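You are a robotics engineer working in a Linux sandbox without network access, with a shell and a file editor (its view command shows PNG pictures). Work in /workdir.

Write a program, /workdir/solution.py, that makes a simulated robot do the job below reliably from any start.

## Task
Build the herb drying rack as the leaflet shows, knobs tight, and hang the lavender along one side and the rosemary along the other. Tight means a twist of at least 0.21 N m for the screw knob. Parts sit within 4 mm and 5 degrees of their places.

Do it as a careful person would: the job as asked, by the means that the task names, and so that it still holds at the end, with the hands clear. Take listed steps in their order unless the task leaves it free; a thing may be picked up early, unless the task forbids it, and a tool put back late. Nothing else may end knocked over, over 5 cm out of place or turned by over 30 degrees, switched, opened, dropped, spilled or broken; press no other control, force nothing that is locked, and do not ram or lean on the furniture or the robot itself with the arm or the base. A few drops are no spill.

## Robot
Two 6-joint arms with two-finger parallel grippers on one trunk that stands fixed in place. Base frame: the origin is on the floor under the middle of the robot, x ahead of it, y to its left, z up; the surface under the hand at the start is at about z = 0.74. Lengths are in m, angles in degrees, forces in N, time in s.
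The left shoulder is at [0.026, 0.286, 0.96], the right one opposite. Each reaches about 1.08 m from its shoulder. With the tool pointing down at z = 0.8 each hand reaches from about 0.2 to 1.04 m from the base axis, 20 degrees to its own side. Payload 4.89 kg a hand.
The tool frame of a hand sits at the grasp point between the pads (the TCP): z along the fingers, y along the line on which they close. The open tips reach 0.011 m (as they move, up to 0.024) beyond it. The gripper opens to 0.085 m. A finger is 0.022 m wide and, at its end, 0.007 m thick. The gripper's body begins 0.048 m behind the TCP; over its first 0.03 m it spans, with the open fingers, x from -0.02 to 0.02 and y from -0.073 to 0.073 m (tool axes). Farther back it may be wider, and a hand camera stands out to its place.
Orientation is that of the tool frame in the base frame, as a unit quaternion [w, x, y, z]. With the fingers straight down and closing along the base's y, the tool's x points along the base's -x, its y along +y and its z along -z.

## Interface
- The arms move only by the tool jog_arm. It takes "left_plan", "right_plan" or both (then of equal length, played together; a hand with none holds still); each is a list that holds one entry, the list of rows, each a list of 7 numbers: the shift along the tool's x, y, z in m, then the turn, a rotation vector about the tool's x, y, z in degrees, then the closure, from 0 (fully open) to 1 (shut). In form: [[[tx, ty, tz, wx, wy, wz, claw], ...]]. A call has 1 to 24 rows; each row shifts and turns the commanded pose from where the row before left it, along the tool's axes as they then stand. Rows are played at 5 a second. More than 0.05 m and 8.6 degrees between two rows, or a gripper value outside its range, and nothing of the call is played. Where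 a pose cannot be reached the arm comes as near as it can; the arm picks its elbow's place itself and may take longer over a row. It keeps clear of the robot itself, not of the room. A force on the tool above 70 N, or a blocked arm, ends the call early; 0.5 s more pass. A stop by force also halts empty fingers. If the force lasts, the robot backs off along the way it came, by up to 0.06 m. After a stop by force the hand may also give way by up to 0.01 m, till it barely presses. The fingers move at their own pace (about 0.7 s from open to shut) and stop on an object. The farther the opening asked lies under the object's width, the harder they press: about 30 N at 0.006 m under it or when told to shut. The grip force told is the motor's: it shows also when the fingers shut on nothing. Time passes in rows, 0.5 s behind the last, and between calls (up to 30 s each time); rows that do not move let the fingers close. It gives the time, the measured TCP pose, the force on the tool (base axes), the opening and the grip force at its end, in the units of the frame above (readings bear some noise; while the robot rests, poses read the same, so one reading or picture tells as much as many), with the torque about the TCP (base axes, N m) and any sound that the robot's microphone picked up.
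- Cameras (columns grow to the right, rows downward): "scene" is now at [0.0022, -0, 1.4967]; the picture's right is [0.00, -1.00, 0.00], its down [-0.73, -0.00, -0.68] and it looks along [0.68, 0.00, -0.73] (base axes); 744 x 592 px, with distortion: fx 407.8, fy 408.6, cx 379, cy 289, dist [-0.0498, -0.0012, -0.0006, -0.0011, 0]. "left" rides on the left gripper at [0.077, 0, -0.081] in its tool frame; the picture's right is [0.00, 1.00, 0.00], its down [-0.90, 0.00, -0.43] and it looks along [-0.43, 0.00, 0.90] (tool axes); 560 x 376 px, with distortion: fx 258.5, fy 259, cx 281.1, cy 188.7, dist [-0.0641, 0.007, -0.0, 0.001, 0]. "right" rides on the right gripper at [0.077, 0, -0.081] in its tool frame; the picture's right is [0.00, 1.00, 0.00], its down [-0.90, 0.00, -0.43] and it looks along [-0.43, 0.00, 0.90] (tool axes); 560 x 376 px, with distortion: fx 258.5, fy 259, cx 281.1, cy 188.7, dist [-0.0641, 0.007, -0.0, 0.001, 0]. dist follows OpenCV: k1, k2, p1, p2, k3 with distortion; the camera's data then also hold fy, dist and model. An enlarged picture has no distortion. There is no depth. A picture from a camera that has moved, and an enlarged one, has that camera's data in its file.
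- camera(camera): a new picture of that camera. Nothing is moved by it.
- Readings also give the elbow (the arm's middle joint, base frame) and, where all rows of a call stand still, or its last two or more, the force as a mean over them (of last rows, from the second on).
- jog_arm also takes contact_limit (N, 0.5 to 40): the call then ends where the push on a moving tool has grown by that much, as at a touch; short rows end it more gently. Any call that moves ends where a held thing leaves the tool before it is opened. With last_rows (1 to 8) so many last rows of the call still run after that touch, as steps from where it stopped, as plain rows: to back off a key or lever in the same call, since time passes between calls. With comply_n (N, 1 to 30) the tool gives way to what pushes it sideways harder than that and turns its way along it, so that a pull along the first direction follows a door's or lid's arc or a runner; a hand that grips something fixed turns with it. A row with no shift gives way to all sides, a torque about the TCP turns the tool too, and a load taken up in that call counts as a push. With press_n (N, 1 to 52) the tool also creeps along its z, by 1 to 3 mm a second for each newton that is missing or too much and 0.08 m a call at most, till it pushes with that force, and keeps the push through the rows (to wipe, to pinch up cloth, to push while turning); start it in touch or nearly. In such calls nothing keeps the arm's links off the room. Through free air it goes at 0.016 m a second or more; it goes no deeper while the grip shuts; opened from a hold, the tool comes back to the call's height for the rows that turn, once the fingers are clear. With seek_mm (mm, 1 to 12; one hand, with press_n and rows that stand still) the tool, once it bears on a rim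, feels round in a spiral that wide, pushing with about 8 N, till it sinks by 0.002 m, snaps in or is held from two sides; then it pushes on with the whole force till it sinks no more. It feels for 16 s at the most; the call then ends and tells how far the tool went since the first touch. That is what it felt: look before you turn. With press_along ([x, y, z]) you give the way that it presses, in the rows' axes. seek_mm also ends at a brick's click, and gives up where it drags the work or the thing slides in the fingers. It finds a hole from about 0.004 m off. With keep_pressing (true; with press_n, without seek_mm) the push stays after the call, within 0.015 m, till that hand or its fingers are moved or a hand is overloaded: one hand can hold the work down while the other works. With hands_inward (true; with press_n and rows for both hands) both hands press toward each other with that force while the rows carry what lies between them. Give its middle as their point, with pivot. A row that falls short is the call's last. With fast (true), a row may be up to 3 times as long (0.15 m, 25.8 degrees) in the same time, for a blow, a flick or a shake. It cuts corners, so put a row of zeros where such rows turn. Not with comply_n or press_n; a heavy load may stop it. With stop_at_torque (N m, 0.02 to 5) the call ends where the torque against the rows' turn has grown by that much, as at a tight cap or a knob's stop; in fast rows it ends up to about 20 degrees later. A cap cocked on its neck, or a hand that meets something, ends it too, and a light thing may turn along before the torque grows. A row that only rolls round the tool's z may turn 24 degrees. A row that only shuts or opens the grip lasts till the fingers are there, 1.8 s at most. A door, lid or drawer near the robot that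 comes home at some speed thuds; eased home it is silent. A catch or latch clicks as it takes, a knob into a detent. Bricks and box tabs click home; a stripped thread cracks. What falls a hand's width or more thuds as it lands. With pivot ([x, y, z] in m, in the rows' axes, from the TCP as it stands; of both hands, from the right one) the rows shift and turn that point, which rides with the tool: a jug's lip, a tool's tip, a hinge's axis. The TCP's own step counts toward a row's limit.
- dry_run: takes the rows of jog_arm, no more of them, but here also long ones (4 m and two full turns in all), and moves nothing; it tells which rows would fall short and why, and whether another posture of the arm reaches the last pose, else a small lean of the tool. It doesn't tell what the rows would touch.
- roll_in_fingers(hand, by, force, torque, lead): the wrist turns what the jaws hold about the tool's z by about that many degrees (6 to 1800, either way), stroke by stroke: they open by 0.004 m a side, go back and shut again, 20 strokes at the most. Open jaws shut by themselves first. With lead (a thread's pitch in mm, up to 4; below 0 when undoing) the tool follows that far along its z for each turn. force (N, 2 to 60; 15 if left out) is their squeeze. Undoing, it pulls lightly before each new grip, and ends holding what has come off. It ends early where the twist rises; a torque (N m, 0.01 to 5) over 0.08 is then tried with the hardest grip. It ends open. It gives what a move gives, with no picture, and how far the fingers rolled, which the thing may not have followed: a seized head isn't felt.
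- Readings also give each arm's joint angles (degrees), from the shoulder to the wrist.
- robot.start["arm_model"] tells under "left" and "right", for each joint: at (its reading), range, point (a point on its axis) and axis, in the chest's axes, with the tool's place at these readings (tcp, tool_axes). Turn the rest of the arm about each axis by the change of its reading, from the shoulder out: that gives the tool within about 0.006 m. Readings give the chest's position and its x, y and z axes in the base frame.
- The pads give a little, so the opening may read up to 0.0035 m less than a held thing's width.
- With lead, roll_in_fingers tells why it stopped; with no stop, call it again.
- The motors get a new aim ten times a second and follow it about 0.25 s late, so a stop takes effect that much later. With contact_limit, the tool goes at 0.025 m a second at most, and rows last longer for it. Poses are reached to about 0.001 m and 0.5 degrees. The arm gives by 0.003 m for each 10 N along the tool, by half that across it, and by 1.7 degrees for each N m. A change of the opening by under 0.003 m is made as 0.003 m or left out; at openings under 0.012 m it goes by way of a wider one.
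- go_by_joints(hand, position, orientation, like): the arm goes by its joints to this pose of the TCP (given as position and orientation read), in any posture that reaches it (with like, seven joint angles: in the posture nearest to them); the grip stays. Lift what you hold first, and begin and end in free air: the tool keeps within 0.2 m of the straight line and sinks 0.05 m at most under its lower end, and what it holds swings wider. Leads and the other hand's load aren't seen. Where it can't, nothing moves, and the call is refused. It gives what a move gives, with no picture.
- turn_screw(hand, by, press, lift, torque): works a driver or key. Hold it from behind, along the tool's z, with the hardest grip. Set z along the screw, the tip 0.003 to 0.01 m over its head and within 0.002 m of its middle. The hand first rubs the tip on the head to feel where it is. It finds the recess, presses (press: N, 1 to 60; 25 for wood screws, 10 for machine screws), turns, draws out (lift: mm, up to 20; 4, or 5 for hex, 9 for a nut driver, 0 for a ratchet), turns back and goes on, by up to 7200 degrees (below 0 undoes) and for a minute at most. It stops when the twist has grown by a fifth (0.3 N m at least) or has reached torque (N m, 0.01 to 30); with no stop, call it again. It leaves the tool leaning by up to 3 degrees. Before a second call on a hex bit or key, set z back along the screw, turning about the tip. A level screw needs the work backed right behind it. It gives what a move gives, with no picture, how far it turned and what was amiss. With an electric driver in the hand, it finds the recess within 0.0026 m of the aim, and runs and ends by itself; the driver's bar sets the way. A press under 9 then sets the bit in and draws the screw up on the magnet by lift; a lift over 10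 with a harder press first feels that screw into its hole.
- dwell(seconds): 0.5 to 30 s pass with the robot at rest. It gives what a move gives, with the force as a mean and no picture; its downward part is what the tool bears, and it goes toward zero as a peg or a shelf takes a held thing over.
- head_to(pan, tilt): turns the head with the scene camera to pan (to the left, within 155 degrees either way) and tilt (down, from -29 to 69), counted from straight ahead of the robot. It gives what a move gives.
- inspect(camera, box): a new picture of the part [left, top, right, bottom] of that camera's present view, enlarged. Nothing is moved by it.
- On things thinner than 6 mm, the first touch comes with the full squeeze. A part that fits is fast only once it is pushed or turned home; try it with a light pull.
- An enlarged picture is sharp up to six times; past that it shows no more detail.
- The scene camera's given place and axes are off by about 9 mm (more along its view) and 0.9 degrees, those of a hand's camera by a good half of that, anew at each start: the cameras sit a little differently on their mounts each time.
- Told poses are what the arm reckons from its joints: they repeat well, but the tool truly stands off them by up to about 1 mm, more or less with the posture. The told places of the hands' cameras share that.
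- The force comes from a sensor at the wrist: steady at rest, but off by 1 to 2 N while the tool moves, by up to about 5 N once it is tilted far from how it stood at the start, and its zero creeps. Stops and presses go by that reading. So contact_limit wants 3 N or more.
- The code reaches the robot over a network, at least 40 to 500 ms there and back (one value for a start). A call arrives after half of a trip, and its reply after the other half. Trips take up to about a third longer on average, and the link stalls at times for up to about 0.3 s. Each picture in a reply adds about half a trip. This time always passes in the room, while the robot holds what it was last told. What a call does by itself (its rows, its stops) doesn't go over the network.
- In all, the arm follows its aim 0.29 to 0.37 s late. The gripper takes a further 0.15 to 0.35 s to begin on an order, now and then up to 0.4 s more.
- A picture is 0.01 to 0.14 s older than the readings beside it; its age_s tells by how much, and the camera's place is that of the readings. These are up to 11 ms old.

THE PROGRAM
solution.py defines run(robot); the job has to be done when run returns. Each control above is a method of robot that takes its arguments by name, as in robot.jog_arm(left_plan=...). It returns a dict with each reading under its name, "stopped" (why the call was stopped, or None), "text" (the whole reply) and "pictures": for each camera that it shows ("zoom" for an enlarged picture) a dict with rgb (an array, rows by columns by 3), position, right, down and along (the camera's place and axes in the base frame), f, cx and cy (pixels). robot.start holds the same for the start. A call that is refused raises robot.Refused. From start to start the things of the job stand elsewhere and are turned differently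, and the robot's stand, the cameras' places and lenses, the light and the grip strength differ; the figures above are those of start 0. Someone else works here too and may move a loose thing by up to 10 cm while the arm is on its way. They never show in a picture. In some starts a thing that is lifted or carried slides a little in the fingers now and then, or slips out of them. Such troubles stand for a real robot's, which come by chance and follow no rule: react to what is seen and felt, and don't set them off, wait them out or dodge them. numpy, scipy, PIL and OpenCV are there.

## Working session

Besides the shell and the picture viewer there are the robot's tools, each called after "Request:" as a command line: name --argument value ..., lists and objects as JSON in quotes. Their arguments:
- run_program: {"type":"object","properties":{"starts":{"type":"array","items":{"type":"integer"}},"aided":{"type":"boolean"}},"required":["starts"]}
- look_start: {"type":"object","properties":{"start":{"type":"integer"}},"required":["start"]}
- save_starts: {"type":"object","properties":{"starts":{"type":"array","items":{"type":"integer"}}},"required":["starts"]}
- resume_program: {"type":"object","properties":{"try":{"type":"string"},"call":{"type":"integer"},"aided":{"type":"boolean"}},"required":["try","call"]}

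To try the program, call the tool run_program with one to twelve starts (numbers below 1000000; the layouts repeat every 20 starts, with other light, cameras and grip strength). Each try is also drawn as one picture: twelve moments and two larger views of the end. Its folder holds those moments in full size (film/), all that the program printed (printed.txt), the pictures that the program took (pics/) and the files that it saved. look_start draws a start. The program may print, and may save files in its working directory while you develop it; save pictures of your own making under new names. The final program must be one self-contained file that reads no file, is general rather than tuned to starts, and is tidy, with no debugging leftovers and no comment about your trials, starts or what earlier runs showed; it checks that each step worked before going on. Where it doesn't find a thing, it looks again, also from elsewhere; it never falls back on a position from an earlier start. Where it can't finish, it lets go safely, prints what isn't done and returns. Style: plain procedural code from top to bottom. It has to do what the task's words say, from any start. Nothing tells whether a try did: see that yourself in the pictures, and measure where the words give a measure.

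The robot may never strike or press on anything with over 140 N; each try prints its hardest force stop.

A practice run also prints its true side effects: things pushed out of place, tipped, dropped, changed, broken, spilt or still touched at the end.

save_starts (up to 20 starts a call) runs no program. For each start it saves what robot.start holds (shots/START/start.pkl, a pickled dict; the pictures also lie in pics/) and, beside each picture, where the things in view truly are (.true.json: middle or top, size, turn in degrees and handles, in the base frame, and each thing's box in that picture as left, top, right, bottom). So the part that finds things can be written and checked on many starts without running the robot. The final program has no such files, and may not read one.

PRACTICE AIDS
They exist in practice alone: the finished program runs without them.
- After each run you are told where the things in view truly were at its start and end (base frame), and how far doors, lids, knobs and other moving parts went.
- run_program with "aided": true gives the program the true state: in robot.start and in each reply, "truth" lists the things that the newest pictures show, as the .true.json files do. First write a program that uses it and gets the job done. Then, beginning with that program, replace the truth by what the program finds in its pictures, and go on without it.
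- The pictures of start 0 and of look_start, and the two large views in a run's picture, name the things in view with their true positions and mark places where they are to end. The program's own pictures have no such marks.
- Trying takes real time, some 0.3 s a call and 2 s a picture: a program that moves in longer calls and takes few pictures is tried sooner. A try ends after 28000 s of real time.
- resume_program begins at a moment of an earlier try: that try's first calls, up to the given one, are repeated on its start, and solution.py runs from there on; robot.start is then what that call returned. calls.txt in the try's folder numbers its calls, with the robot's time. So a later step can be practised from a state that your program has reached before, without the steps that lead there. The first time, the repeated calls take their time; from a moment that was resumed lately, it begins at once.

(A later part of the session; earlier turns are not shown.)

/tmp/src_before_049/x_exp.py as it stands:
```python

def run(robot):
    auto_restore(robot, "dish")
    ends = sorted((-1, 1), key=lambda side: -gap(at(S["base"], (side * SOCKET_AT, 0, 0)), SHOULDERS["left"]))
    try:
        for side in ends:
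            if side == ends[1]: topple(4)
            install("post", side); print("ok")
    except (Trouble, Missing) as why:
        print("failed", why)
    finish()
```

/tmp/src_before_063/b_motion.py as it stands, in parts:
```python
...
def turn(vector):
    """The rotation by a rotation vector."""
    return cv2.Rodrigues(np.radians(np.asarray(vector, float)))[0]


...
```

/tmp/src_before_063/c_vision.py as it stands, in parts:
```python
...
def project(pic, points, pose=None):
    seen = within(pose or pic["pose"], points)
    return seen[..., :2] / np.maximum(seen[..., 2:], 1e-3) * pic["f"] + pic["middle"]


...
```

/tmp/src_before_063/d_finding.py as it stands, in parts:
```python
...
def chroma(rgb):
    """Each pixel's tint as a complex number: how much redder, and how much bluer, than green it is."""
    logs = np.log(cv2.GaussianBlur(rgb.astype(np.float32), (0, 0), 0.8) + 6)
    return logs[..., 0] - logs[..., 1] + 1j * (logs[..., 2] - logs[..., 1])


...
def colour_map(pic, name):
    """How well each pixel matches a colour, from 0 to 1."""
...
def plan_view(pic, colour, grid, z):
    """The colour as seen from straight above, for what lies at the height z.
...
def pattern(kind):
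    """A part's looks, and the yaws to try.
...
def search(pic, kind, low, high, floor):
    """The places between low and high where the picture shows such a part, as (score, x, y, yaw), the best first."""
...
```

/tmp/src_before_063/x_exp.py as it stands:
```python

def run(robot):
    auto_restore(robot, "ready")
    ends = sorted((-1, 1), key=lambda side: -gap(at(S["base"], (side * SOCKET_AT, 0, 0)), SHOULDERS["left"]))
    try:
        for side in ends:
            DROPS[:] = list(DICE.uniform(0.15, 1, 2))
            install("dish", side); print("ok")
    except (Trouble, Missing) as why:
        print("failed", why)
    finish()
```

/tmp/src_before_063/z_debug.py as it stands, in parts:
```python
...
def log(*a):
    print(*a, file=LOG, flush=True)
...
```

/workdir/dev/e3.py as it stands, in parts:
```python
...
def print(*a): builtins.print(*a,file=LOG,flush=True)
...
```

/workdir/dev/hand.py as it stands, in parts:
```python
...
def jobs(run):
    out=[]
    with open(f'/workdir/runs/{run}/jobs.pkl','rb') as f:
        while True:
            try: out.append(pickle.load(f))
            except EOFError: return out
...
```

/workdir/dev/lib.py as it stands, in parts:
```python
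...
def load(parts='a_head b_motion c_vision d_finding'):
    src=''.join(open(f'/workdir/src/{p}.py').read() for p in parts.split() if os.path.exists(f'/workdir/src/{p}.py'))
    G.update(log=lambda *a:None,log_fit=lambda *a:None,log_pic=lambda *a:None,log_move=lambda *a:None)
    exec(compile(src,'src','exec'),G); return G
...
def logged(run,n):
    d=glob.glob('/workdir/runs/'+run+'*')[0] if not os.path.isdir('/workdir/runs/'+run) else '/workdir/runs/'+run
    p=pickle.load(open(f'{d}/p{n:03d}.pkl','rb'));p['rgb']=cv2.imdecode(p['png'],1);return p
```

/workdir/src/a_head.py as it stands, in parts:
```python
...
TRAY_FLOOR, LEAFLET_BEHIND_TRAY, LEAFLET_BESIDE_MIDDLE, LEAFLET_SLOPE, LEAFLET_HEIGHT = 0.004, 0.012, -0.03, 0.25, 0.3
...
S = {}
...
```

```bash
cd /workdir; cat dev/lg.sh; cat src/x_exp.py src/x_head.py; dev/lg.sh 066_start142 '== post 1 0' 70 220
```

```text
#!/bin/bash
# lg.sh run 'from' nlines [width]
awk -v a="$2" 'index($0,a){f=1} f' /workdir/runs/$1/log.txt | sed -e "s/; the commanded pose.*//" -e "s/{'contact_limit': \([0-9.]*\)}/L\1/" -e "s/stopped in row \([0-9]*\) (\(left\|right\) hand): the force on the tool changed by as much as was asked/TOUCH\1/" -e 's/_outline//' -e 's/  */ /g' | head -$3 | cut -c1-${4:-150}

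def run(robot):
    begin(robot)
    try:
        repeat(get_ready)
        for _ in range(3):
            repeat(bring_base_near)
        save_state("ready")
        ends = sorted((-1, 1), key=lambda side: -gap(at(S["base"], (side * SOCKET_AT, 0, 0)), SHOULDERS["left"]))
        dice = np.random.default_rng(int(abs(S["base"][0][0]) * 1e7) % 100000)
        for kind in ("dish", "post"):
            unlucky = dice.integers(2)
            for k, side in enumerate(ends):
                DROPS[:] = [dice.uniform(0.1, 1)] * int(k == unlucky)
                install(kind, side)
            save_state(kind)
        DROPS[:] = [dice.uniform(0.3, 1)]
        install("rail", 0); print("ok")
    except (Trouble, Missing) as why:
        print("failed", why)
    finish()

def restore(robot, run, tag):
    S.update(pickle.load(open(f"/workdir/runs/{run}/state_{tag}.pkl", "rb")))
    S.update(robot=robot, reply=robot.start, n=0); S["seen"] = {**{k: [] for k in [*EXTENTS, STANDING]}, **S["seen"]}
    for k, v in dict(spare=None, knocks=0, home=None, dropped=False).items(): S.setdefault(k, v)
def auto_restore(robot, tag):
    """Finds the saved state that goes with this resumed moment."""
    import glob
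    for f in sorted(glob.glob(f"/workdir/runs/*/state_{tag}.pkl"), reverse=True):
        st = pickle.load(open(f, "rb"))
        if abs(st["reply"]["time"] - robot.start["time"]) < 0.6 and np.allclose(st["reply"]["left_position"], robot.start["left_position"], atol=0.0015):
            return restore(robot, f.split("/")[-2], tag)
    raise SystemExit("no state")
DICE = np.random.default_rng(int(time.time()))
def drop_on_way(goal, height, share):
    """Goes toward the goal and lets the part fall at this share of the way."""
    z = S["table"] + height; goal = holder_of(goal)
    poses = [at_height(pose, z) for pose in (S["aim"]["left"], goal) if pose[0][2] < z - 0.002]
    rows = rows_through("left", [leaned("left", pose) for pose in poses + [goal]], 0.045)[:24]
    row = max(0, int(share * len(rows)) - 2); rows = rows[:row + 4]
    wide = 1 - (WIDTHS[S["held"]["left"]["kind"]] + 0.006) / OPEN
    S["reply"] = S["robot"].jog_arm(left_plan=[[[float(v) for v in r] + [S["claw"]["left"] if k < row else wide] for k, r in enumerate(rows)]])
    S["aim"]["left"] = tool("left"); S["claw"]["left"] = wide
    S["reply"] = S["robot"].dwell(seconds=1.0)
def where(name):
    aim = S["aim"]["left"]; park("left"); look("scene"); move("left", at_height(aim, max(aim[0][2], S["table"] + 0.3)), aim)
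    return [((1e3 * within(S["base"], t["centre"])).round().astype(int).tolist(), round(fold(t["yaw"] - yaw_of(S["base"][1]), 180)), t["tilt"]) for t in S["truth"] if "centre" in t and name in t["name"]]
DROPS = []
real_carry = carry
def carry(goal, height):
    import inspect as _i
    if DROPS and _i.stack()[1].function.startswith(("set_", "hang")):
        share = DROPS.pop(0); drop_on_way(goal, height, share); kind = S["held"]["left"]["kind"]
        print(f"drop {share:.2f}", where("bunch" if kind in HERBS else kind)); log("DROPPED")
        raise Trouble("dropped")
    real_carry(goal, height)
def topple(tries=6):
    """Drops the part again and again till it no longer stands."""
    global carry
    state = {"left": tries}
    def carry(goal, height):
        import inspect as _i
        if state["left"] and _i.stack()[1].function.startswith(("set_", "hang")):
            share = DICE.uniform(0.3, 1); drop_on_way(goal, height, share); kind = S["held"]["left"]["kind"]
            things = [t for t in where("bunch" if kind in HERBS else kind) if t[2] > 20]; state["left"] = 0 if things else state["left"] - 1
            print(f"drop {share:.2f}", things); log("DROPPED")
            raise Trouble("dropped")
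        real_carry(goal, height)
== post 1 0 142.1
 t=148 l p=[717.6 277.3 997.8] z=[0.2 0. ] yaw=-0.2 F=[-0.2, 0.1, 1.1] T=[-0.01 -0.01 0.01] w=68.0 g=0 
pic 22 left f=231
spot post [[0.192, 0.69, 0.355, 0.0]]
 t=150 l p=[718.1 352.2 997.8] z=[ 0.1 -0. ] yaw=-0.1 F=[-0.8, -0.3, 0.6] T=[ 0.04 -0.09 0. ] w=68.0 g=0 
pic 23 left f=231
spot post [[0.114, 0.66, 0.405, 0.0], [0.114, 0.692, 0.357, 0.0]]
 t=153 l p=[ 400. 500.7 1147.2] z=[ 0.2 -0. ] yaw=-0.2 F=[-0.5, -0.6, 0.0] T=[ 0.08 -0.05 0. ] w=68.0 g=0 
 t=153 r p=[ 400.3 -500.3 1148.4] z=[-0. 0.1] yaw=0.1 F=[0.3, 0.0, -0.4] T=[-0.01 0.03 0.01] w=40.5 g=0 
pic 24 scene f=514
spot post [[0.527, 0.688, 0.277, 0.0], [0.504, 0.688, 0.352, 0.0]]
 t=157 l p=[718.1 277.1 997.5] z=[ 0. -0.] yaw=-0.2 F=[-0.2, -0.1, 0.4] T=[0. 0. 0.01] w=68.0 g=0 
pic 25 left f=231
spot post [[0.205, 0.692, 0.355, 0.0]]
FIT [25] post sup=0.83 m=11 at=[692.3 357. 926.6] yaw=-1.4 d=[-0.2 2. -1.7] [ 0.1 0.1 -1.4] err=[ 1. 0.2 -2.4] tilt=0
 t=159 l p=[722.7 356.2 996.2] z=[-0.4 -0. ] yaw=-1.2 F=[-0.6, -0.1, 0.0] T=[ 0. -0.07 0. ] w=68.0 g=0 
pic 26 left f=231
spot post [[0.125, 0.665, 0.405, 0.0]]
 t=161 l p=[717.8 352.1 998.2] z=[0.1 0.2] yaw=0.1 F=[-0.6, 0.3, -0.3] T=[-0.05 -0.07 0. ] w=68.0 g=0 
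pic 27 left f=231
spot post [[0.103, 0.69, 0.357, 0.0]]
 t=163 r p=[ 400.1 -500.4 1148.5] z=[-0. 0.1] yaw=0.1 F=[0.2, 0.0, -0.8] T=[0. 0.03 0. ] w=40.5 g=0 
 t=166 l p=[ 617.7 300.3 1067.9] z=[ 0.2 -0.2] yaw=-89.8 F=[0.6, -0.3, 0.1] T=[0.05 0.09 0.01] w=68.0 g=0 
pic 28 left f=231
spot post [[0.285, 0.608, 0.412, 0.0], [0.197, 0.658, 0.415, 0.0], [0.186, 0.515, 0.415, 0.0], [0.11, 0.688, 0.36, 0.0], [0.144, 0.348, 0.135, 0.0], [0.141, 0.348, 0.367, 0.0]]
 t=171 l p=[638.1 412.9 997.8] z=[-0.1 -0. ] yaw=0.1 F=[0.1, -0.4, 0.3] T=[0.05 0.03 0.02] w=68.0 g=0 
pic 29 left f=231
spot post [[0.336, 0.56, 0.425, 0.0], [0.159, 0.613, 0.422, 0.0], [0.108, 0.693, 0.357, 0.0]]
FIT [29] post sup=0.59 m=-3 at=[554.3 425.6 930.4] yaw=-1.2 d=[-5.7 0.6 2.1] [ 0.1 0. -1.2] err=[-136.7 68.7 1.4] tilt=0
 t=173 l p=[687.7 414.7 997.7] z=[-0.3 -0.1] yaw=-0.1 F=[-0.9, 0.1, 0.4] T=[-0.03 -0.13 0.01] w=68.0 g=0 
pic 30 left f=231
spot post [[0.155, 0.645, 0.42, 0.0], [0.132, 0.688, 0.362, 0.0]]
 t=175 l p=[545.1 415.6 998.7] z=[-0.1 -0.1] yaw=0.1 F=[0.0, -0.4, 0.3] T=[0.05 0.02 0.02] w=68.0 g=0 
pic 31 left f=231
spot post [[0.306, 0.46, 0.425, 0.0], [0.257, 0.558, 0.422, 0.0]]
FIT [31] post sup=0.50 m=-3 at=[556.8 419.6 928. ] yaw=0.5 d=[-0.7 -2.9 -0.3] [-0.1 0. 0.5] err=[-134.2 62.5 -1. ] tilt=0
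FIT [31] post sup=0.41 m=2 at=[456.7 428.5 928.6] yaw=-0.8 d=[-3.3 3.5 0.3] [ 0.1 -0. -0.8] err=[-234.3 71.6 -0.4] tilt=0
 t=177 r p=[ 400.1 -500.3 1148.5] z=[-0. 0.1] yaw=0.1 F=[0.3, -0.2, -0.2] T=[0.02 0.04 0. ] w=40.5 g=0 
 t=181 l p=[ 618.4 550.5 1068.1] z=[-0.1 0. ] yaw=-90.3 F=[-0.1, -0.3, 0.3] T=[ 0.03 0. -0.01] w=68.0 g=0 
pic 32 left f=231
spot post [[0.228, 0.69, 0.367, 0.0], [0.136, 0.67, 0.445, 0.0], [0.181, 0.35, 0.592, 0.0], [0.123, 0.348, 0.672, 0.0]]
 t=186 l p=[720.4 367.1 997.8] z=[-0.1 0. ] yaw=0.2 F=[0.0, -0.3, 0.9] T=[0.04 0.01 0. ] w=68.0 g=0 
pic 33 left f=231
spot post [[0.146, 0.667, 0.407, 0.0]]
 t=188 l p=[700.6 445.4 998. ] z=[-0.1 -0. ] yaw=0.1 F=[-0.2, -0.1, 1.4] T=[ 0.01 -0.01 0. ] w=68.0 g=0 
pic 34 left f=231
spot post [[0.204, 0.69, 0.362, 0.0], [0.178, 0.65, 0.43, 0.0]]
FIT [34] post sup=0.77 m=9 at=[692.8 355.8 928. ] yaw=13.2 d=[ 2.8 -6.7 -0.3] [-0.2 0.2 13.2] err=[ 1.6 -1.5 -1. ] tilt=0
 t=190 l p=[721.9 362.4 998.3] z=[0.1 0.1] yaw=13.3 F=[-0.6, 0.4, 0.5] T=[-0.06 -0.08 0. ] w=68.0 g=0 
pic 35 left f=231
spot post []
 t=194 l p=[380.7 593.3 997.9] z=[ 0.2 -0.2] yaw=-0.1 F=[-0.6, -0.1, 1.0] T=[ 0. -0.09 0.03] w=68.0 g=0 
pic 36 left f=231
spot post []
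 t=196 l p=[ 400.1 500.3 1147.5] z=[ 0.1 -0.1] yaw=-0.0 F=[0.0, 0.4, 0.2] T=[-0.06 0. -0.01] w=68.0 g=0 
 t=200 r p=[ 617.9 -199.8 1067.5] z=[ 0. -0.1] yaw=90.1 F=[0.2, -0.1, -0.7] T=[-0.01 0.03 0.01] w=40.5 g=0 
pic 37 right f=231
spot post [[0.188, 0.688, 0.272, 0.0], [0.143, 0.348, -0.028, 0.0], [0.14, 0.348, -0.255, 0.0], [0.103, 0.35, -0.305, 0.0]]
 t=204 r p=[ 399.6 -500.2 1148.9] z=[ 0.3 -0.2] yaw=0.0 F=[0.3, 0.4, -0.5] T=[-0.05 0.05 0. ] w=40.5 g=0 
 t=208 l p=[717.3 271.7 997.6] z=[0. 0.1] yaw=0.1 F=[-0.6, 0.0, 1.1] T=[-0.01 -0.07 0. ] w=68.0 g=0 
pic 38 left f=231
spot post [[0.194, 0.69, 0.352, 0.0]]
 t=212 l p=[376.3 -27.4 997.8] z=[0.1 0.1] yaw=0.0 F=[-0.3, -0.2, 0.3] T=[ 0.02 -0.04 0. ] w=68.0 g=0 
pic 39 left f=231
spot post []
 t=215 l p=[ 376.8 -254.3 997.6] z=[0.1 0.1] yaw=-0.1 F=[-0.5, -0.1, 0.4] T=[ 0.02 -0.06 -0.01] w=68.0 g=0 
pic 40 left f=231
spot post []
 t=220 l p=[ 399.9 500.4 1148.4] z=[ 0.1 -0. ] yaw=0.0 F=[-0.2, -0.2, -0.2] T=[ 0.03 -0.03 -0.01] w=68.0 g=0 
 t=223 r p=[ 617.9 -500.2 1068.1] z=[-0. -0.2] yaw=89.9 F=[-0.4, -0.1, -0.3] T=[ 0. -0.07 0. ] w=40.5 g=0 
```

```bash
cd /workdir; cat dev/ov.py; ls runs/066_start142 runs/066_start142/pics | head -30; python3 dev/ov.py /workdir/runs/066_start142 3 22r 23r 24r 25r 26r 27r
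```

```text
"""ov.py run cols n1 n2 ... : montage of pictures with their fits"""
import sys,pickle,cv2,numpy as np,glob,os
d=glob.glob('/workdir/runs/'+sys.argv[1]+'*')[0] if not os.path.isdir(sys.argv[1]) else sys.argv[1];cols=int(sys.argv[2]);fits={}
if os.path.exists(d+'/fits.pkl'):
  with open(d+'/fits.pkl','rb') as f:
    while True:
        try:
            for n,uv,g,s in pickle.load(f): fits.setdefault(n,[]).append((uv,g,s))
        except EOFError: break
ims=[]
for a in sys.argv[3:]:
    n=int(a.rstrip('r'));p=pickle.load(open(f'{d}/p{n:03d}.pkl','rb'));im=cv2.imdecode(p['png'],1)[...,::-1].copy()
    for uv,g,s in ([] if a.endswith('r') else fits.get(n,[])[-3:]):
        for q,a1,b in zip(uv,g,s):
            if np.abs(q).max()<3000: cv2.circle(im,(int(q[0]*16),int(q[1]*16)),16,(0,255,0) if a1 else (0,0,255) if b else (255,160,0),-1,cv2.LINE_AA,4)
    if im.shape[1]!=560: im=cv2.resize(im,(473,376),interpolation=cv2.INTER_AREA);im=np.pad(im,((0,0),(0,87),(0,0)))
    im=cv2.resize(im,(560,376));cv2.putText(im,str(n),(3,14),0,.5,(0,255,255),1);ims.append(im)
while len(ims)%cols: ims.append(0*ims[0])
cv2.imwrite('/tmp/a.png',np.vstack([np.hstack(ims[i:i+cols]) for i in range(0,len(ims),cols)]))
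runs/066_start142:
calls.txt
film
film.png
fits.pkl
jobs.pkl
log.txt
p001.pkl
p002.pkl
p003.pkl
p004.pkl
p005.pkl
p006.pkl
p007.pkl
p008.pkl
p009.pkl
p010.pkl
p011.pkl
p012.pkl
p013.pkl
p014.pkl
p015.pkl
p016.pkl
p017.pkl
p018.pkl
p019.pkl
p020.pkl
p021.pkl
p022.pkl
p023.pkl
```

View /tmp/a.png

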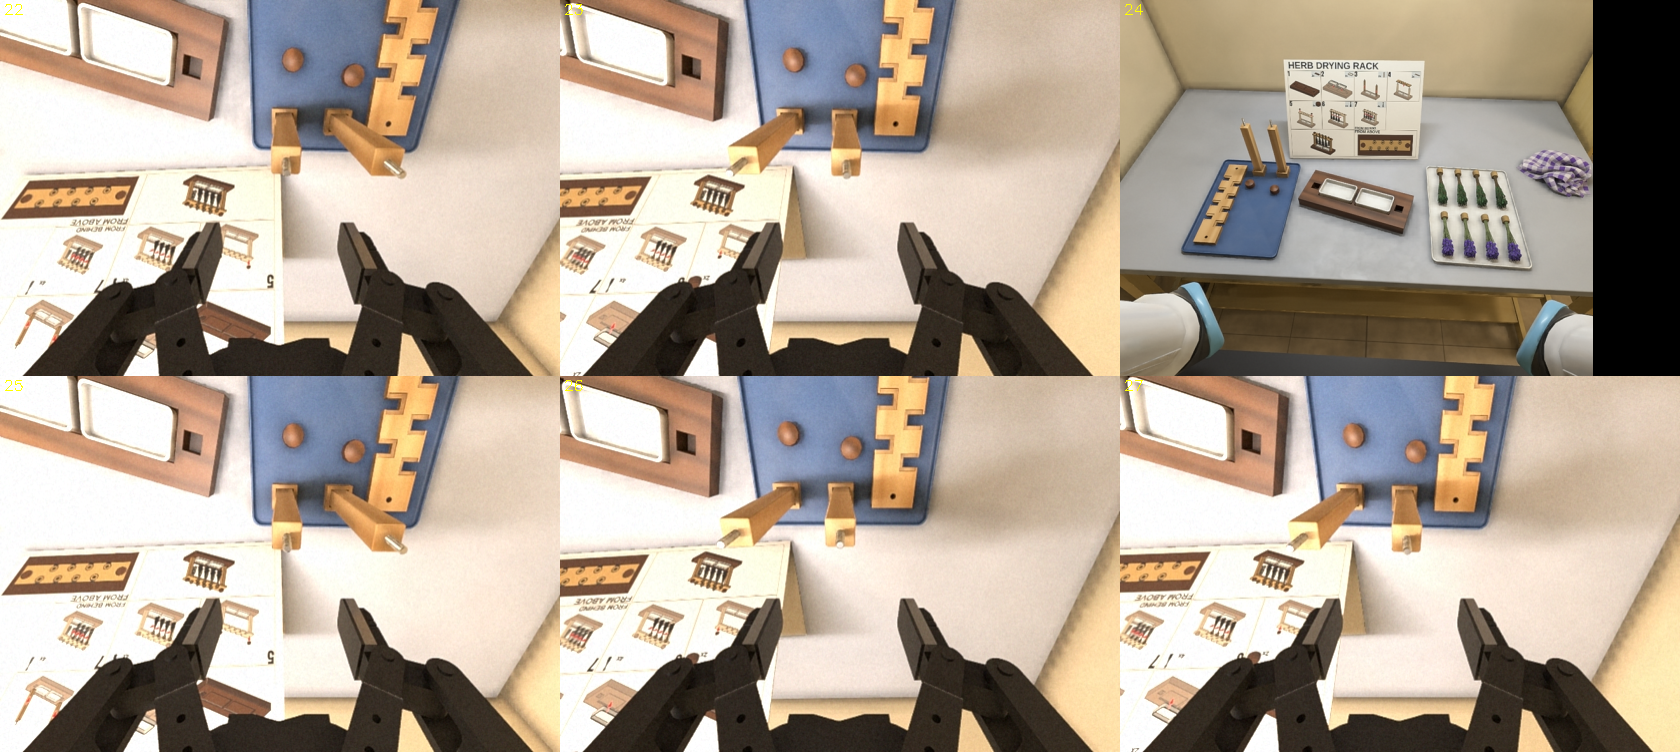

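```bash
cd /workdir/dev; cat hand.py; cat ../src/z_debug.py; grep -h '^spot post' ../runs/063_start*/log.txt | head -0; for r in ../runs/063_start* ../runs/049_start* ../runs/066_start*; do echo -n "$(basename $r) "; awk '/^pic [0-9]+ left/{c=1} /^pic [0-9]+ (scene|right)/{c=0} /^spot post/{if(c) printf "%s ", $3}' $r/log.txt | tr -d '[],' | cut -c1-60; echo; done
```

```text
import sys; sys.path.insert(0,'/workdir/dev')
from lib import *
import pickle,re
from multiprocessing import Pool
G=load('a_head b_motion c_vision d_finding e_steps'); G['log_job']=lambda *a:None
globals().update({k:v for k,v in G.items() if k not in('load',)})
cv2.setNumThreads(1)
def jobs(run):
    out=[]
    with open(f'/workdir/runs/{run}/jobs.pkl','rb') as f:
        while True:
            try: out.append(pickle.load(f))
            except EOFError: return out
def cases():
    out=[]
    for d in sorted(glob.glob('/workdir/runs/063_*')+glob.glob('/workdir/runs/049_*')):
        run=d.split('/')[-1]; L=open(d+'/log.txt').read()
        if '== lav' not in L: continue
        J=jobs(run)
        for blk in L[L.index('== lav'):].split('== ')[1:]:
            m=re.search(r'FIT \[(\d+), (\d+)\] collar_outline',blk); t=re.search(r'l p=\[(.*?)\].*\nset_down',blk)
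            if not(m and t) or blk.index('set_down')<m.start(): continue
            two=next(j for j in J if j['pics']==[int(m[1]),int(m[2])]); one=next(j for j in J if j['pics']==[int(m[1])])
            holds=[next(j for j in J if j['pics']==[int(n)] and j['name']=='bunch_outline') for n in re.findall(r'FIT \[(\d+)\] bunch_outline',blk[m.end():])]
            rail=float(re.findall(r'rail_outline.*?at=\[(.*?)\]',blk)[-1].split()[2])
            depth=float(t[1].split()[2])-rail-15+1
            out.append((run,one,two,holds,depth))
    return out
def pics_of(run,j):
    ps=[logged(run,n) for n in j['pics']]
    for p,q in zip(ps,j['poses']): p['pose']=q
    return ps
def report(name,e):
    e=np.array(e);print(name,len(e),'mean %.2f sd %.2f'%(e.mean(),e.std()),'pct',np.percentile(e,[0,2,10,50,90,98,100]).round(1))

import pickle, os, time
LOG = open("log.txt", "w")
np.set_printoptions(suppress=True, linewidth=200)
def log(*a):
    print(*a, file=LOG, flush=True)
def log_move(hand, options):
    r = S["reply"]; p, R = tool(hand)
    extra = [l[:110] for l in r["text"].split("\n") if not l.startswith(("left_", "right_", "time", "chest", "head", "left joints", "right joints"))]
    log(f"  t={r['time']:.0f} {hand[0]} p={(p * 1e3).round(1)} z={np.degrees(R[:2, 2]).round(1)} yaw={yaw_of(R):.1f} F={r[hand + '_wrist_force']} T={np.round(r[hand + '_wrist_torque'], 2)} w={r[hand + '_grip_width'] * 1e3:.1f} g={r[hand + '_gripper_force']:.0f}", options or "", extra or "")
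def log_pic(pic):
    S["n"] = S.get("n", 0) + 1; pic["n"] = S["n"]
    d = {k: v for k, v in pic.items() if k != "rgb"}
    d["png"] = cv2.imencode(".png", pic["rgb"])[1]; d["table"] = S.get("table")
    pickle.dump(d, open(f"p{S['n']:03d}.pkl", "wb")); log(f"pic {S['n']} {pic['camera']} f={pic['f']:.0f}")
def log_fit(pics, uvs, good, seen):
    k = 0; out = []
    for pic, uv in zip(pics, uvs):
        out.append((pic["n"], uv[:, 0].astype(np.float32), good[k:k + len(uv)], seen[k:k + len(uv)])); k += len(uv)
    with open("fits.pkl", "ab") as f: pickle.dump(out, f)
def save_state(tag):
    pickle.dump({k: v for k, v in S.items() if k not in ("robot",)}, open(f"state_{tag}.pkl", "wb"))
    log(f"STATE {tag} t={S['reply']['time']}")

def log_truth(reply):
    old = S.get("truth") or []
    t = reply.get("truth") or []
    if isinstance(t, dict): t = t.get("things", [])
    S["truth"] = t
    with open("truth.pkl", "ab") as f: pickle.dump((S.get("n", 0) + 1, S["reply"]["time"], t), f)
KIND = {"base": "base", "dish": "dish", "post": "post", "held": "post", "stud": "post", "rail": "rail", "outline": "rail", "knob": "knob", "collar": "lavender", "bunch": "lavender", "lying": "post"}
def log_job(pics, outline, starts, spreads, part, support, merit):
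    name = outline.__name__; kind = KIND[name.replace("lying_", "").replace("fallen_", "").split("_")[0]]; extra = ""
    side = outline.__closure__[0].cell_contents if outline.__closure__ else None
    things = [t for t in S.get("truth") or [] if ("bunch" if kind == "lavender" else kind) in t["name"] and "centre" in t]
    middle = at(part, EXTENTS[kind][0]); true = None
    if things:
        true = min(things, key=lambda t: np.linalg.norm(middle - t["centre"]))
        extra = f"err={(1e3 * (middle - true['centre'])).round(1)} tilt={true.get('tilt')}"
    with open("jobs.pkl", "ab") as f: pickle.dump(dict(pics=[p["n"] for p in pics], poses=[p["pose"] for p in pics], held=[p.get("held") is not None for p in pics], name=name, side=side, starts=starts, spreads=spreads, part=part, support=support, merit=merit, true=true, placed=dict(S["placed"]), kind=kind), f)
    log(f"FIT {[p['n'] for p in pics]} {name} sup={support:.2f} m={merit:.0f} at={(part[0] * 1e3).round(1)} yaw={yaw_of(part[1]):.1f} d={(1e3 * within(starts[0], part[0])).round(1)} {turn_between(starts[0][1], part[1]).round(1)} {extra}")
063_start212 0.5 0.603 0.625 

063_start213 0.525 0.498 0.581 

063_start214 0.408 0.457 0.503 

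063_start215 0.537 0.475 0.56 

063_start216 0.485 0.579 0.598 

063_start217 0.56 0.583 0.615 

063_start218 0.451 0.62 0.533 

063_start219 0.458 0.564 0.601 

063_start220 0.517 0.498 0.554 

063_start221 0.527 0.481 0.523 

063_start222 0.503 0.453 0.413 0.491 

063_start223 0.446 0.405 0.177 0.21 

049_start200 0.511 0.453 0.517 

049_start201 0.519 0.577 0.591 

049_start202 
049_start203 0.463 0.535 0.597 0.548 0.571 

049_start204 0.551 0.571 0.577 

049_start205 0.519 0.618 0.615 

049_start206 0.479 0.573 0.325 

049_start207 0.477 0.544 0.433 

049_start208 0.461 0.567 0.626 

049_start209 0.494 0.572 0.482 

049_start210 0.499 0.566 0.601 

049_start211 0.516 0.468 0.56 

066_start140 0.507 0.543 0.627  0.349 0.345 0.32 0.3 0.116  0.113   0.353

066_start141 0.508 0.482  0.603 

066_start142 0.544 0.192 0.114 0.205 0.125 0.103 0.285 0.336 0.155 0.306 

066_start143 0.483 0.586 0.6 0.457 0.522 0.505 

066_start144 0.58 0.596  0.609 0.618 0.61 0.602 0.613 0.614 

066_start145 0.545 0.554 0.614 0.463 0.582 

066_start146 0.458 0.49 0.594 

066_start147 0.529 0.567 0.532  0.166 0.369 0.357 0.343 0.191 0.177     0

066_start148 0.519 0.424 0.191 0.463 0.309 0.343 0.345 0.244 0.298 0.209 

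066_start149 0.535 0.631 0.568 0.483 0.444  0.201 0.243 0.246 0.339  0.21

066_start150 0.425 0.647 0.586 0.407 0.599 

066_start151 0.497 0.466 0.495 0.405 0.36 
```

```bash
cd /workdir/dev; cat lib.py; cat > t1.py <<'E'
from hand import *
run='066_start142'
st=pickle.load(open(f'/workdir/runs/{run}/state_dish.pkl','rb')); S.update(st); print(S['grey'])
ims=[]
for n in (22,23,25,26):
    p=logged(run,n)
    m=colour_map(p,'wood')
    for z in (0.01,0.07,0.13,0.183):
        for x,y in ((0.691,0.357),(0.691,0.2795)):
            uv=project(p,np.array([x,y,0.744+z])).astype(int)
            t=chroma(p['rgb'])[uv[1],uv[0]]-S['grey']['left']
            print(n,z,y,p['rgb'][uv[1],uv[0]],round(abs(t),2),round(np.angle(t,deg=True)),round(float(m[uv[1],uv[0]]),2))
    ims.append(np.hstack([p['rgb'][...,::-1],np.dstack([m*255]*3).astype(np.uint8)]))
cv2.imwrite('/tmp/a.png',np.vstack(ims[:2]))
E
python3 t1.py
```

```text
import pickle,json,cv2,numpy as np,glob,sys,os
G={}
def load(parts='a_head b_motion c_vision d_finding'):
    src=''.join(open(f'/workdir/src/{p}.py').read() for p in parts.split() if os.path.exists(f'/workdir/src/{p}.py'))
    G.update(log=lambda *a:None,log_fit=lambda *a:None,log_pic=lambda *a:None,log_move=lambda *a:None)
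    exec(compile(src,'src','exec'),G); return G
def shot(s,cam):
    st=pickle.load(open(f'/workdir/shots/{s}/start.pkl','rb'));p=st['pictures'][cam]
    K=np.array([[p['f'],0,p['cx']],[0,p.get('fy',p['f']),p['cy']],[0,0,1]]);K2=K.copy();K2[1,1]=p['f']
    rgb=cv2.undistort(p['rgb'],K,np.array(p['dist']),None,K2)
    pose=(np.array(p['position']),np.array([p['right'],p['down'],p['along']]).T)
    return dict(camera=cam,told=pose,pose=pose,rgb=rgb,f=p['f'],middle=np.array([p['cx'],p['cy']])),json.load(open(f'/workdir/shots/{s}/pics/000_{cam}.true.json'))['things']
def logged(run,n):
    d=glob.glob('/workdir/runs/'+run+'*')[0] if not os.path.isdir('/workdir/runs/'+run) else '/workdir/runs/'+run
    p=pickle.load(open(f'{d}/p{n:03d}.pkl','rb'));p['rgb']=cv2.imdecode(p['png'],1);return p
{'scene': np.complex64(0.020015653-0.044013653j), 'right': np.complex64(0.10312583-0.080791846j), 'left': np.complex64(0.040975694-0.068782635j)}
22 0.01 0.357 [198 143  88] 0.47 -54 0.58
22 0.01 0.2795 [162 116  71] 0.49 -54 0.64
22 0.07 0.357 [226 167 101] 0.47 -57 1.0
22 0.07 0.2795 [167 118  70] 0.5 -54 0.64
22 0.13 0.357 [230 168  99] 0.5 -58 1.0
22 0.13 0.2795 [171 121  72] 0.5 -54 0.61
22 0.183 0.357 [159 129  95] 0.27 -55 0.53
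22 0.183 0.2795 [198 162 119] 0.28 -55 0.55
23 0.01 0.357 [166 114  70] 0.51 -51 0.25
23 0.01 0.2795 [164 111  65] 0.52 -52 0.35
23 0.07 0.357 [165 113  68] 0.53 -53 0.47
23 0.07 0.2795 [167 115  64] 0.56 -55 0.76
23 0.13 0.357 [163 109  61] 0.57 -54 0.63
23 0.13 0.2795 [157 104  54] 0.62 -56 0.89
23 0.183 0.357 [187 149  98] 0.34 -60 1.0
23 0.183 0.2795 [161 129  91] 0.32 -59 1.0
25 0.01 0.357 [219 158  95] 0.49 -55 0.78
25 0.01 0.2795 [177 124  75] 0.49 -52 0.42
25 0.07 0.357 [249 184 119] 0.45 -54 0.66
25 0.07 0.2795 [182 129  76] 0.5 -54 0.63
25 0.13 0.357 [249 184 113] 0.48 -58 1.0
25 0.13 0.2795 [185 132  80] 0.49 -54 0.58
25 0.183 0.357 [175 148 112] 0.22 -56 0.0
25 0.183 0.2795 [222 181 129] 0.3 -58 0.96
26 0.01 0.357 [168 116  69] 0.51 -52 0.42
26 0.01 0.2795 [174 118  69] 0.54 -53 0.49
26 0.07 0.357 [168 113  67] 0.53 -52 0.33
26 0.07 0.2795 [181 121  72] 0.57 -53 0.53
26 0.13 0.357 [170 119  67] 0.55 -56 0.82
26 0.13 0.2795 [176 118  62] 0.63 -55 0.8
26 0.183 0.357 [145 112  71] 0.37 -61 1.0
26 0.183 0.2795 [141 113  80] 0.3 -55 0.75
```

View /tmp/a.png

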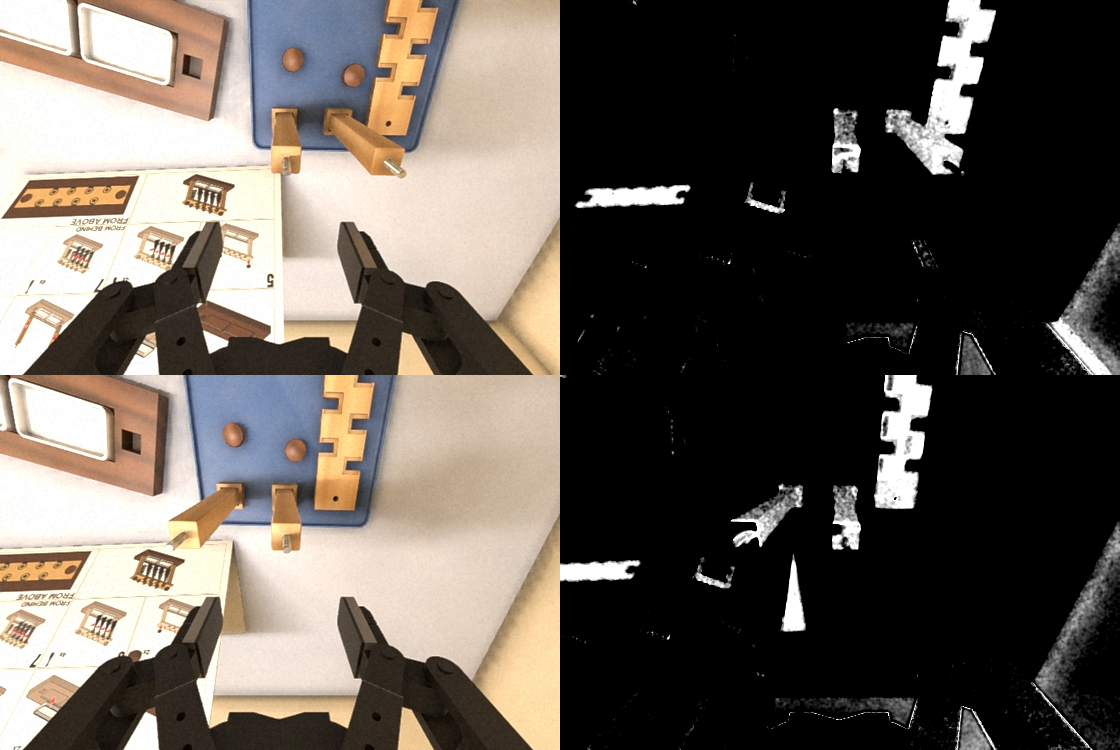

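```bash
cd /workdir/dev; ls ../runs | sed 's/_start.*//' | uniq -c | tail -32 | tr '\n' ' '; cat > t2.py <<'E'
import glob,re,collections,numpy as np,ast
sc=collections.defaultdict(list)
for d in sorted(glob.glob('/workdir/runs/04[4-9]_*')+glob.glob('/workdir/runs/0[56]*_*')):
    try: L=open(d+'/log.txt').read().split('\n')
    except: continue
    run=d.split('/')[-1]
    for i,l in enumerate(L):
        m=re.match(r'pic (\d+) (left|right)',l)
        if m and i+1<len(L) and L[i+1].startswith('spot '):
            k,rest=re.match(r'spot (.*?) (\[.*)',L[i+1]).groups(); f=ast.literal_eval(rest)
            # the accepted one
            fits=[]
            for x in L[i+2:i+12]:
                if not x.startswith('FIT'): break
                fits.append(x)
            good=[x for x in fits if float(re.search(r'sup=([\d.]+)',x)[1])>0.75]
            if good and f:
                at=np.array(re.search(r'at=\[(.*?)\]',good[-1])[1].split(),float)[:2]/1e3
                s=min(f,key=lambda e:np.hypot(e[1]-at[0],e[2]-at[1]))
                sc[k].append((s[0],run,m[1]))
for k,v in sc.items():
    v.sort(); print(k,len(v),np.percentile([a[0] for a in v],[5,25,50]).round(2),v[:8])
E
python3 t2.py
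```

```text
      1 034       1 035       1 036       1 037       1 038       1 039       1 040       1 041       1 042       1 043       1 044       1 045       1 046       1 047       1 048      12 049       1 051       1 052       1 053       1 054       1 055       1 056       1 057       1 058       1 059       1 060       1 061       1 062      12 063       1 064       1 065      12 066 post 152 [0.27 0.43 0.52] [(0.204, '066_start142', '34'), (0.205, '066_start142', '25'), (0.209, '066_start142', '70'), (0.21, '063_start223', '21'), (0.228, '066_start142', '94'), (0.249, '066_start142', '120'), (0.27, '063_start223', '15'), (0.27, '066_start142', '74')]
lying post 77 [0.22 0.48 0.59] [(0.102, '066_start149', '253'), (0.127, '045_start74', '26'), (0.145, '066_start148', '66'), (0.216, '044_start55', '29'), (0.221, '044_start55', '43'), (0.23, '044_start55', '59'), (0.383, '066_start142', '272'), (0.398, '066_start146', '33')]
base 76 [0.15 0.28 0.34] [(0.15, '051_start74', '46'), (0.152, '054_start74', '59'), (0.153, '054_start74', '44'), (0.154, '051_start74', '42'), (0.155, '051_start74', '50'), (0.155, '054_start74', '49'), (0.156, '054_start74', '39'), (0.157, '051_start74', '38')]
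dish 163 [0.4  0.69 0.87] [(0.336, '061_start203', '50'), (0.339, '066_start141', '17'), (0.366, '061_start203', '38'), (0.383, '061_start203', '53'), (0.385, '061_start203', '57'), (0.388, '061_start203', '66'), (0.389, '061_start203', '29'), (0.397, '061_start203', '60')]
rail 56 [0.22 0.35 0.38] [(0.163, '066_start140', '76'), (0.174, '066_start150', '40'), (0.224, '066_start147', '178'), (0.225, '066_start144', '147'), (0.254, '066_start140', '75'), (0.264, '066_start151', '39'), (0.284, '066_start143', '49'), (0.287, '066_start145', '42')]
knob 48 [0.93 0.97 0.99] [(0.905, '049_start204', '28'), (0.917, '049_start200', '35'), (0.924, '063_start220', '33'), (0.931, '063_start219', '29'), (0.936, '063_start215', '30'), (0.956, '063_start221', '30'), (0.958, '049_start209', '27'), (0.959, '049_start205', '29')]
lavender 88 [0.35 0.43 0.55] [(0.274, '063_start223', '40'), (0.277, '063_start223', '60'), (0.306, '063_start223', '50'), (0.34, '049_start208', '38'), (0.352, '049_start200', '48'), (0.355, '049_start200', '40'), (0.357, '049_start208', '54'), (0.379, '063_start212', '61')]
rosemary 84 [0.3  0.37 0.44] [(0.264, '049_start200', '80'), (0.28, '049_start200', '88'), (0.281, '049_start208', '94'), (0.293, '063_start213', '69'), (0.302, '049_start200', '72'), (0.305, '063_start221', '98'), (0.306, '049_start208', '70'), (0.31, '049_start208', '86')]
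```

```bash
cd /workdir/dev; nproc; ls -d ../runs/*/state_ready.pkl | sed 's/_start.*//' | uniq -c | tr '\n' ' '; cat > t3.py <<'E'
from hand import *
import ast
def looks():
    out=[]
    for d in sorted(glob.glob('/workdir/runs/*/state_ready.pkl')):
        d=os.path.dirname(d); run=d.split('/')[-1]
        if not os.path.exists(d+'/jobs.pkl'): continue
        L=open(d+'/log.txt').read().split('\n'); J=jobs(run)
        for i,l in enumerate(L):
            m=re.match(r'pic (\d+) (left|right)',l)
            if m and i+1<len(L) and re.match(r'spot (post|lavender|rosemary) ',L[i+1]):
                k=L[i+1].split()[1]; n=int(m[1])
                js=[j for j in J if j['pics']==[n] and j['support']>0.75]
                if js: out.append((run,n,k,js[-1]['part'],js[-1].get('placed',{})))
    return out
if __name__=='__main__':
    o=looks(); pickle.dump(o,open('/tmp/looks.pkl','wb'))
    import collections; print(collections.Counter(x[2] for x in o), len({x[0] for x in o}))
E
python3 t3.py
```

```text
2
      3 ../runs/007       3 ../runs/010       7 ../runs/011      12 ../runs/014      12 ../runs/015      12 ../runs/016      12 ../runs/021      12 ../runs/033      11 ../runs/049      12 ../runs/063      12 ../runs/066 Counter({'lavender': 284, 'rosemary': 275, 'post': 238}) 93
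```

```bash
cd /workdir/dev; cat > t4.py <<'E'
from hand import *
O=pickle.load(open('/tmp/looks.pkl','rb'))
import collections
by=collections.defaultdict(list)
for x in O: by[x[0]].append(x)
def one(run):
    st=pickle.load(open(f'/workdir/runs/{run}/state_ready.pkl','rb')); g=st['grey']; out=collections.defaultdict(list)
    for _,n,k,part,placed in by[run]:
        try: p=logged(run,n)
        except Exception: continue
        t=chroma(p['rgb'])-g[p['camera']]
        if k=='post':
            pts={'side':at(part,[(x,y,z) for x in (-.005,0,.005) for y in(-.005,0,.005) for z in (-0.17,-0.14,-0.11,-.08)]),
                 'top':at(part,[(x,y,0) for x in (-.008,.008) for y in(-.008,.008)])}
        else:
            pts={'collar':at(part,[(x,y,z) for x in (0,) for y in(-.006,-0.003,0,0.003,.006) for z in (-0.004,-0.009,-0.014)]),
                 k:at(part,[(0,y,z) for y in(-.004,0,.004) for z in (-0.1,-0.112,-0.12)]),
                 'neck':at(part,[(0,0,z) for z in (-0.026,-0.03,-0.034)])}
        for name,q in pts.items():
            uv=project(p,q).astype(int); ok=(uv>0).all(1)&(uv<[560,376]).all(1)
            v=t[uv[ok,1],uv[ok,0]]
            if len(v): out[name].append(np.median(v.real)+1j*np.median(v.imag))
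    return run,{k:np.median(np.real(v))+1j*np.median(np.imag(v)) for k,v in out.items()},{k:min(np.angle(v,deg=True)) for k,v in out.items()},{k:max(np.angle(v,deg=True)) for k,v in out.items()}
with Pool(2) as P: R=P.map(one,list(by))
for k in ('side','top','collar','neck','lavender','rosemary'):
    v=np.array([r[1][k] for r in R if k in r[1]])
    print(k,len(v),'hue',np.percentile(np.angle(v,deg=True),[0,5,25,50,75,95,100]).round(),'str',np.percentile(abs(v),[0,5,50,100]).round(2),'min',np.percentile([r[2][k] for r in R if k in r[2]],[0,5]).round(),'max',np.percentile([r[3][k] for r in R if k in r[3]],[95,100]).round())
E
time python3 t4.py
```

```text
side 93 hue [-59. -59. -58. -57. -57. -56. -55.] str [0.44 0.48 0.53 0.59] min [-61. -60.] max [-55. -54.]
top 93 hue [-66. -62. -61. -60. -59. -58. -57.] str [0.31 0.37 0.42 0.54] min [-81. -62.] max [-58. -57.]
collar 68 hue [-66. -65. -64. -63. -63. -62. -61.] str [0.44 0.45 0.48 0.53] min [-67. -66.] max [-61. -61.]
neck 68 hue [-95. -94. -82. -81. -80. -69. -67.] str [0.31 0.33 0.36 0.45] min [-100.  -99.] max [-63. -60.]
lavender 68 hue [68. 70. 71. 72. 72. 73. 74.] str [0.55 0.62 0.68 0.88] min [67. 69.] max [75. 76.]
rosemary 65 hue [-132. -131. -129. -126. -123. -118. -115.] str [0.33 0.35 0.4  0.5 ] min [-136. -134.] max [-109. -105.]
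real	0m5.478s
user	0m4.915s
sys	0m1.038s
```

```bash
cd /workdir/dev; cat > t5.py <<'E'
from hand import *
O=pickle.load(open('/tmp/looks.pkl','rb'))
import collections
by=collections.defaultdict(list)
for x in O: by[x[0]].append(x)
def one(run):
    st=pickle.load(open(f'/workdir/runs/{run}/state_ready.pkl','rb')); S.update(st); out=[]
    for _,n,k,part,placed in by[run]:
        if k=='post': continue
        p=logged(run,n); S['placed']=placed if isinstance(placed,dict) else {}
        for c in ('wood','green','purple','pale'): p.pop(c,None)
        fl=S['table']+TRAY_FLOOR
        f=search(p,k,part[0]-0.015,part[0]+0.015,fl)
        if not f: out.append((0,run,n,k,None)); continue
        s,x,y,yaw=f[0]; sh=[]
        for colour,z,w,pts in pattern(k)[0]:
            q=(pts@turn([0,0,yaw])[:2,:2].T+[x,y])[None]
            sh.append((w<0)+w*plan_view(p,colour,q,fl+z).mean())
        out.append((s,run,n,k,np.round(sh,2)))
    return out
with Pool(2) as P: R=sum(P.map(one,list(by)),[])
R.sort(key=lambda r:r[0])
for r in R[:14]: print(round(r[0],2),*r[1:])
print(np.median([r[4] for r in R if r[4] is not None],0), np.percentile([r[0] for r in R],[1,5,25,50]))
E
time python3 t5.py
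```

```text
0.25 021_start67 81 rosemary [0.99 0.78 1.   1.   0.81 0.9  1.   0.57 0.62]
0.25 021_start67 99 rosemary [0.93 0.98 1.   1.   0.98 0.96 1.   0.56 0.58]
0.25 049_start200 80 rosemary [0.91 0.96 1.   1.   0.99 0.97 0.99 0.54 0.58]
0.27 021_start67 91 rosemary [0.89 0.94 1.   1.   0.98 0.97 1.   0.55 0.58]
0.27 015_start43 37 lavender [0.94 0.95 1.   1.   1.   0.95 1.   0.54 0.58]
0.27 021_start71 80 rosemary [0.94 0.97 1.   1.   0.99 0.97 1.   0.55 0.58]
0.28 063_start223 40 lavender [0.95 0.94 1.   1.   1.   0.97 0.99 0.54 0.58]
0.28 021_start67 72 rosemary [0.92 0.97 1.   1.   0.98 0.97 1.   0.56 0.62]
0.29 021_start71 71 rosemary [0.96 0.95 1.   1.   1.   0.99 0.99 0.52 0.54]
0.29 063_start223 50 lavender [0.95 0.95 1.   1.   1.   0.92 0.99 0.55 0.58]
0.29 021_start71 88 rosemary [0.95 0.98 1.   1.   0.99 0.98 1.   0.56 0.58]
0.29 049_start200 88 rosemary [0.94 0.97 1.   1.   0.99 0.98 1.   0.56 0.62]
0.29 049_start208 94 rosemary [0.92 0.95 1.   1.   0.98 0.95 1.   0.57 0.62]
0.29 016_start55 87 rosemary [0.91 0.95 1.   1.   0.97 0.97 0.99 0.6  0.67]
[0.93 0.96 1.   1.   0.99 0.96 0.99 0.74 0.88] [0.27570155 0.31649581 0.42814146 0.55104291]
real	1m59.282s
user	3m48.107s
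sys	0m2.619s
```

```bash
cd /workdir; python3 dev/ov.py /workdir/runs/049_start200 3 80r 81r 88r 40r 48r 56r; grep -n -B1 -A2 '^pic 80 ' runs/049_start200/log.txt | cut -c1-200; dev/lg.sh 066_start144 'DROPPED' 400 200 | grep -A12 -m3 'spot lying post' | head -40
```

```text
475-  t=828 r p=[ 820.6 -437.6  854.2] z=[-0.1 -0. ] yaw=-4.1 F=[-0.7, -0.6, -1.3] T=[ 0.06 -0.09 -0.03] w=31.7 g=0  
476:pic 80 right f=231
477-spot rosemary [[0.291, 0.817, -0.32, 180.0], [0.264, 0.81, -0.433, 180.0]]
478-FIT [80] bunch_outline sup=1.00 m=22 at=[ 808.2 -433.3  750.1] yaw=176.2 d=[-3.7  0.8 -1.7] [-3.8  1.2 -0. ] 
spot lying post [[0.176, 0.735, 0.347, 18.0], [0.345, 0.95, 0.327, 24.0], [0.172, 0.6, 0.345, 18.0], [0.168, 0.818, 0.282, 27.0], [0.29, 0.865, 0.302, 24.0], [0.284, 0.818, 0.09, 93.0]]
 t=289 l p=[817.8 90.3 884.6] z=[-0.1 0.3] yaw=-87.1 F=[0.7, 0.8, 0.0] T=[-0.12 0.1 0.01] w=32.0 g=0 
pic 32 left f=231
spot lying post [[0.673, 0.795, 0.082, 99.0], [0.151, 0.8, 0.032, 102.0], [0.105, 0.73, -0.005, 9.0]]
FIT [32] lying_post sup=0.97 m=22 at=[794.1 87. 788.7] yaw=-84.8 d=[-4.6 -0.2 -2.3] [-0.1 0. -3.8] err=[ -1.1 9. -73.3] tilt=90
 t=293 l p=[794.8 87.1 909.1] z=[-0. 0.2] yaw=-85.1 F=[1.0, 1.0, 0.6] T=[-0.16 0.14 0.01] w=32.0 g=0 
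pic 33 left f=231
spot lying post [[0.22, 0.799, 0.039, 102.0], [0.167, 0.794, 0.112, 102.0]]
 t=299 l p=[819. 30.8 998.4] z=[-0.1 0.2] yaw=8.9 F=[0.9, 1.0, 0.3] T=[-0.16 0.13 0. ] w=32.0 g=0 
pic 34 left f=231
spot post []
 t=302 l p=[827.9 278.4 998.4] z=[-0.1 -0. ] yaw=0.1 F=[1.5, 0.8, 0.7] T=[-0.1 0.2 0.01] w=32.0 g=0 
pic 35 left f=231
spot post [[0.609, 0.795, 0.28, 0.0], [0.162, 0.712, 0.335, 0.0], [0.278, 0.785, 0.15, 0.0], [0.114, 0.772, 0.325, 0.0]]
FIT [35] post sup=0.96 m=17 at=[799.8 280.9 929.3] yaw=1.0 d=[4.8 0.9 0.3] [-0.1 0.1 1. ] err=[ 1.6 -2.3 0.3] tilt=0
 t=303 l p=[799.6 281.2 963.8] z=[0. 0.] yaw=1.0 F=[0.5, 0.3, 0.2] T=[-0.05 0.07 0.01] w=39.9 g=0 
pic 36 left f=562
FIT [35, 36] post sup=0.79 m=12 at=[800.1 281.5 928.4] yaw=0.4 d=[ 0.4 0.6 -0.9] [-0.2 -0.1 -0.6] err=[ 2.2 -1.8 -0.6] tilt=0
 t=306 l p=[801.2 281.2 917. ] z=[ 0. -0.] yaw=0.4 F=[0.7, 0.4, 0.6] T=[-0.07 0.1 0.01] w=39.9 g=0 L4.0 
 t=308 l p=[801.2 281.2 917.1] z=[ 0. -0.] yaw=0.4 F=[0.5, 0.4, 0.7] T=[-0.09 0.07 0.01] w=22.1 g=26 
```

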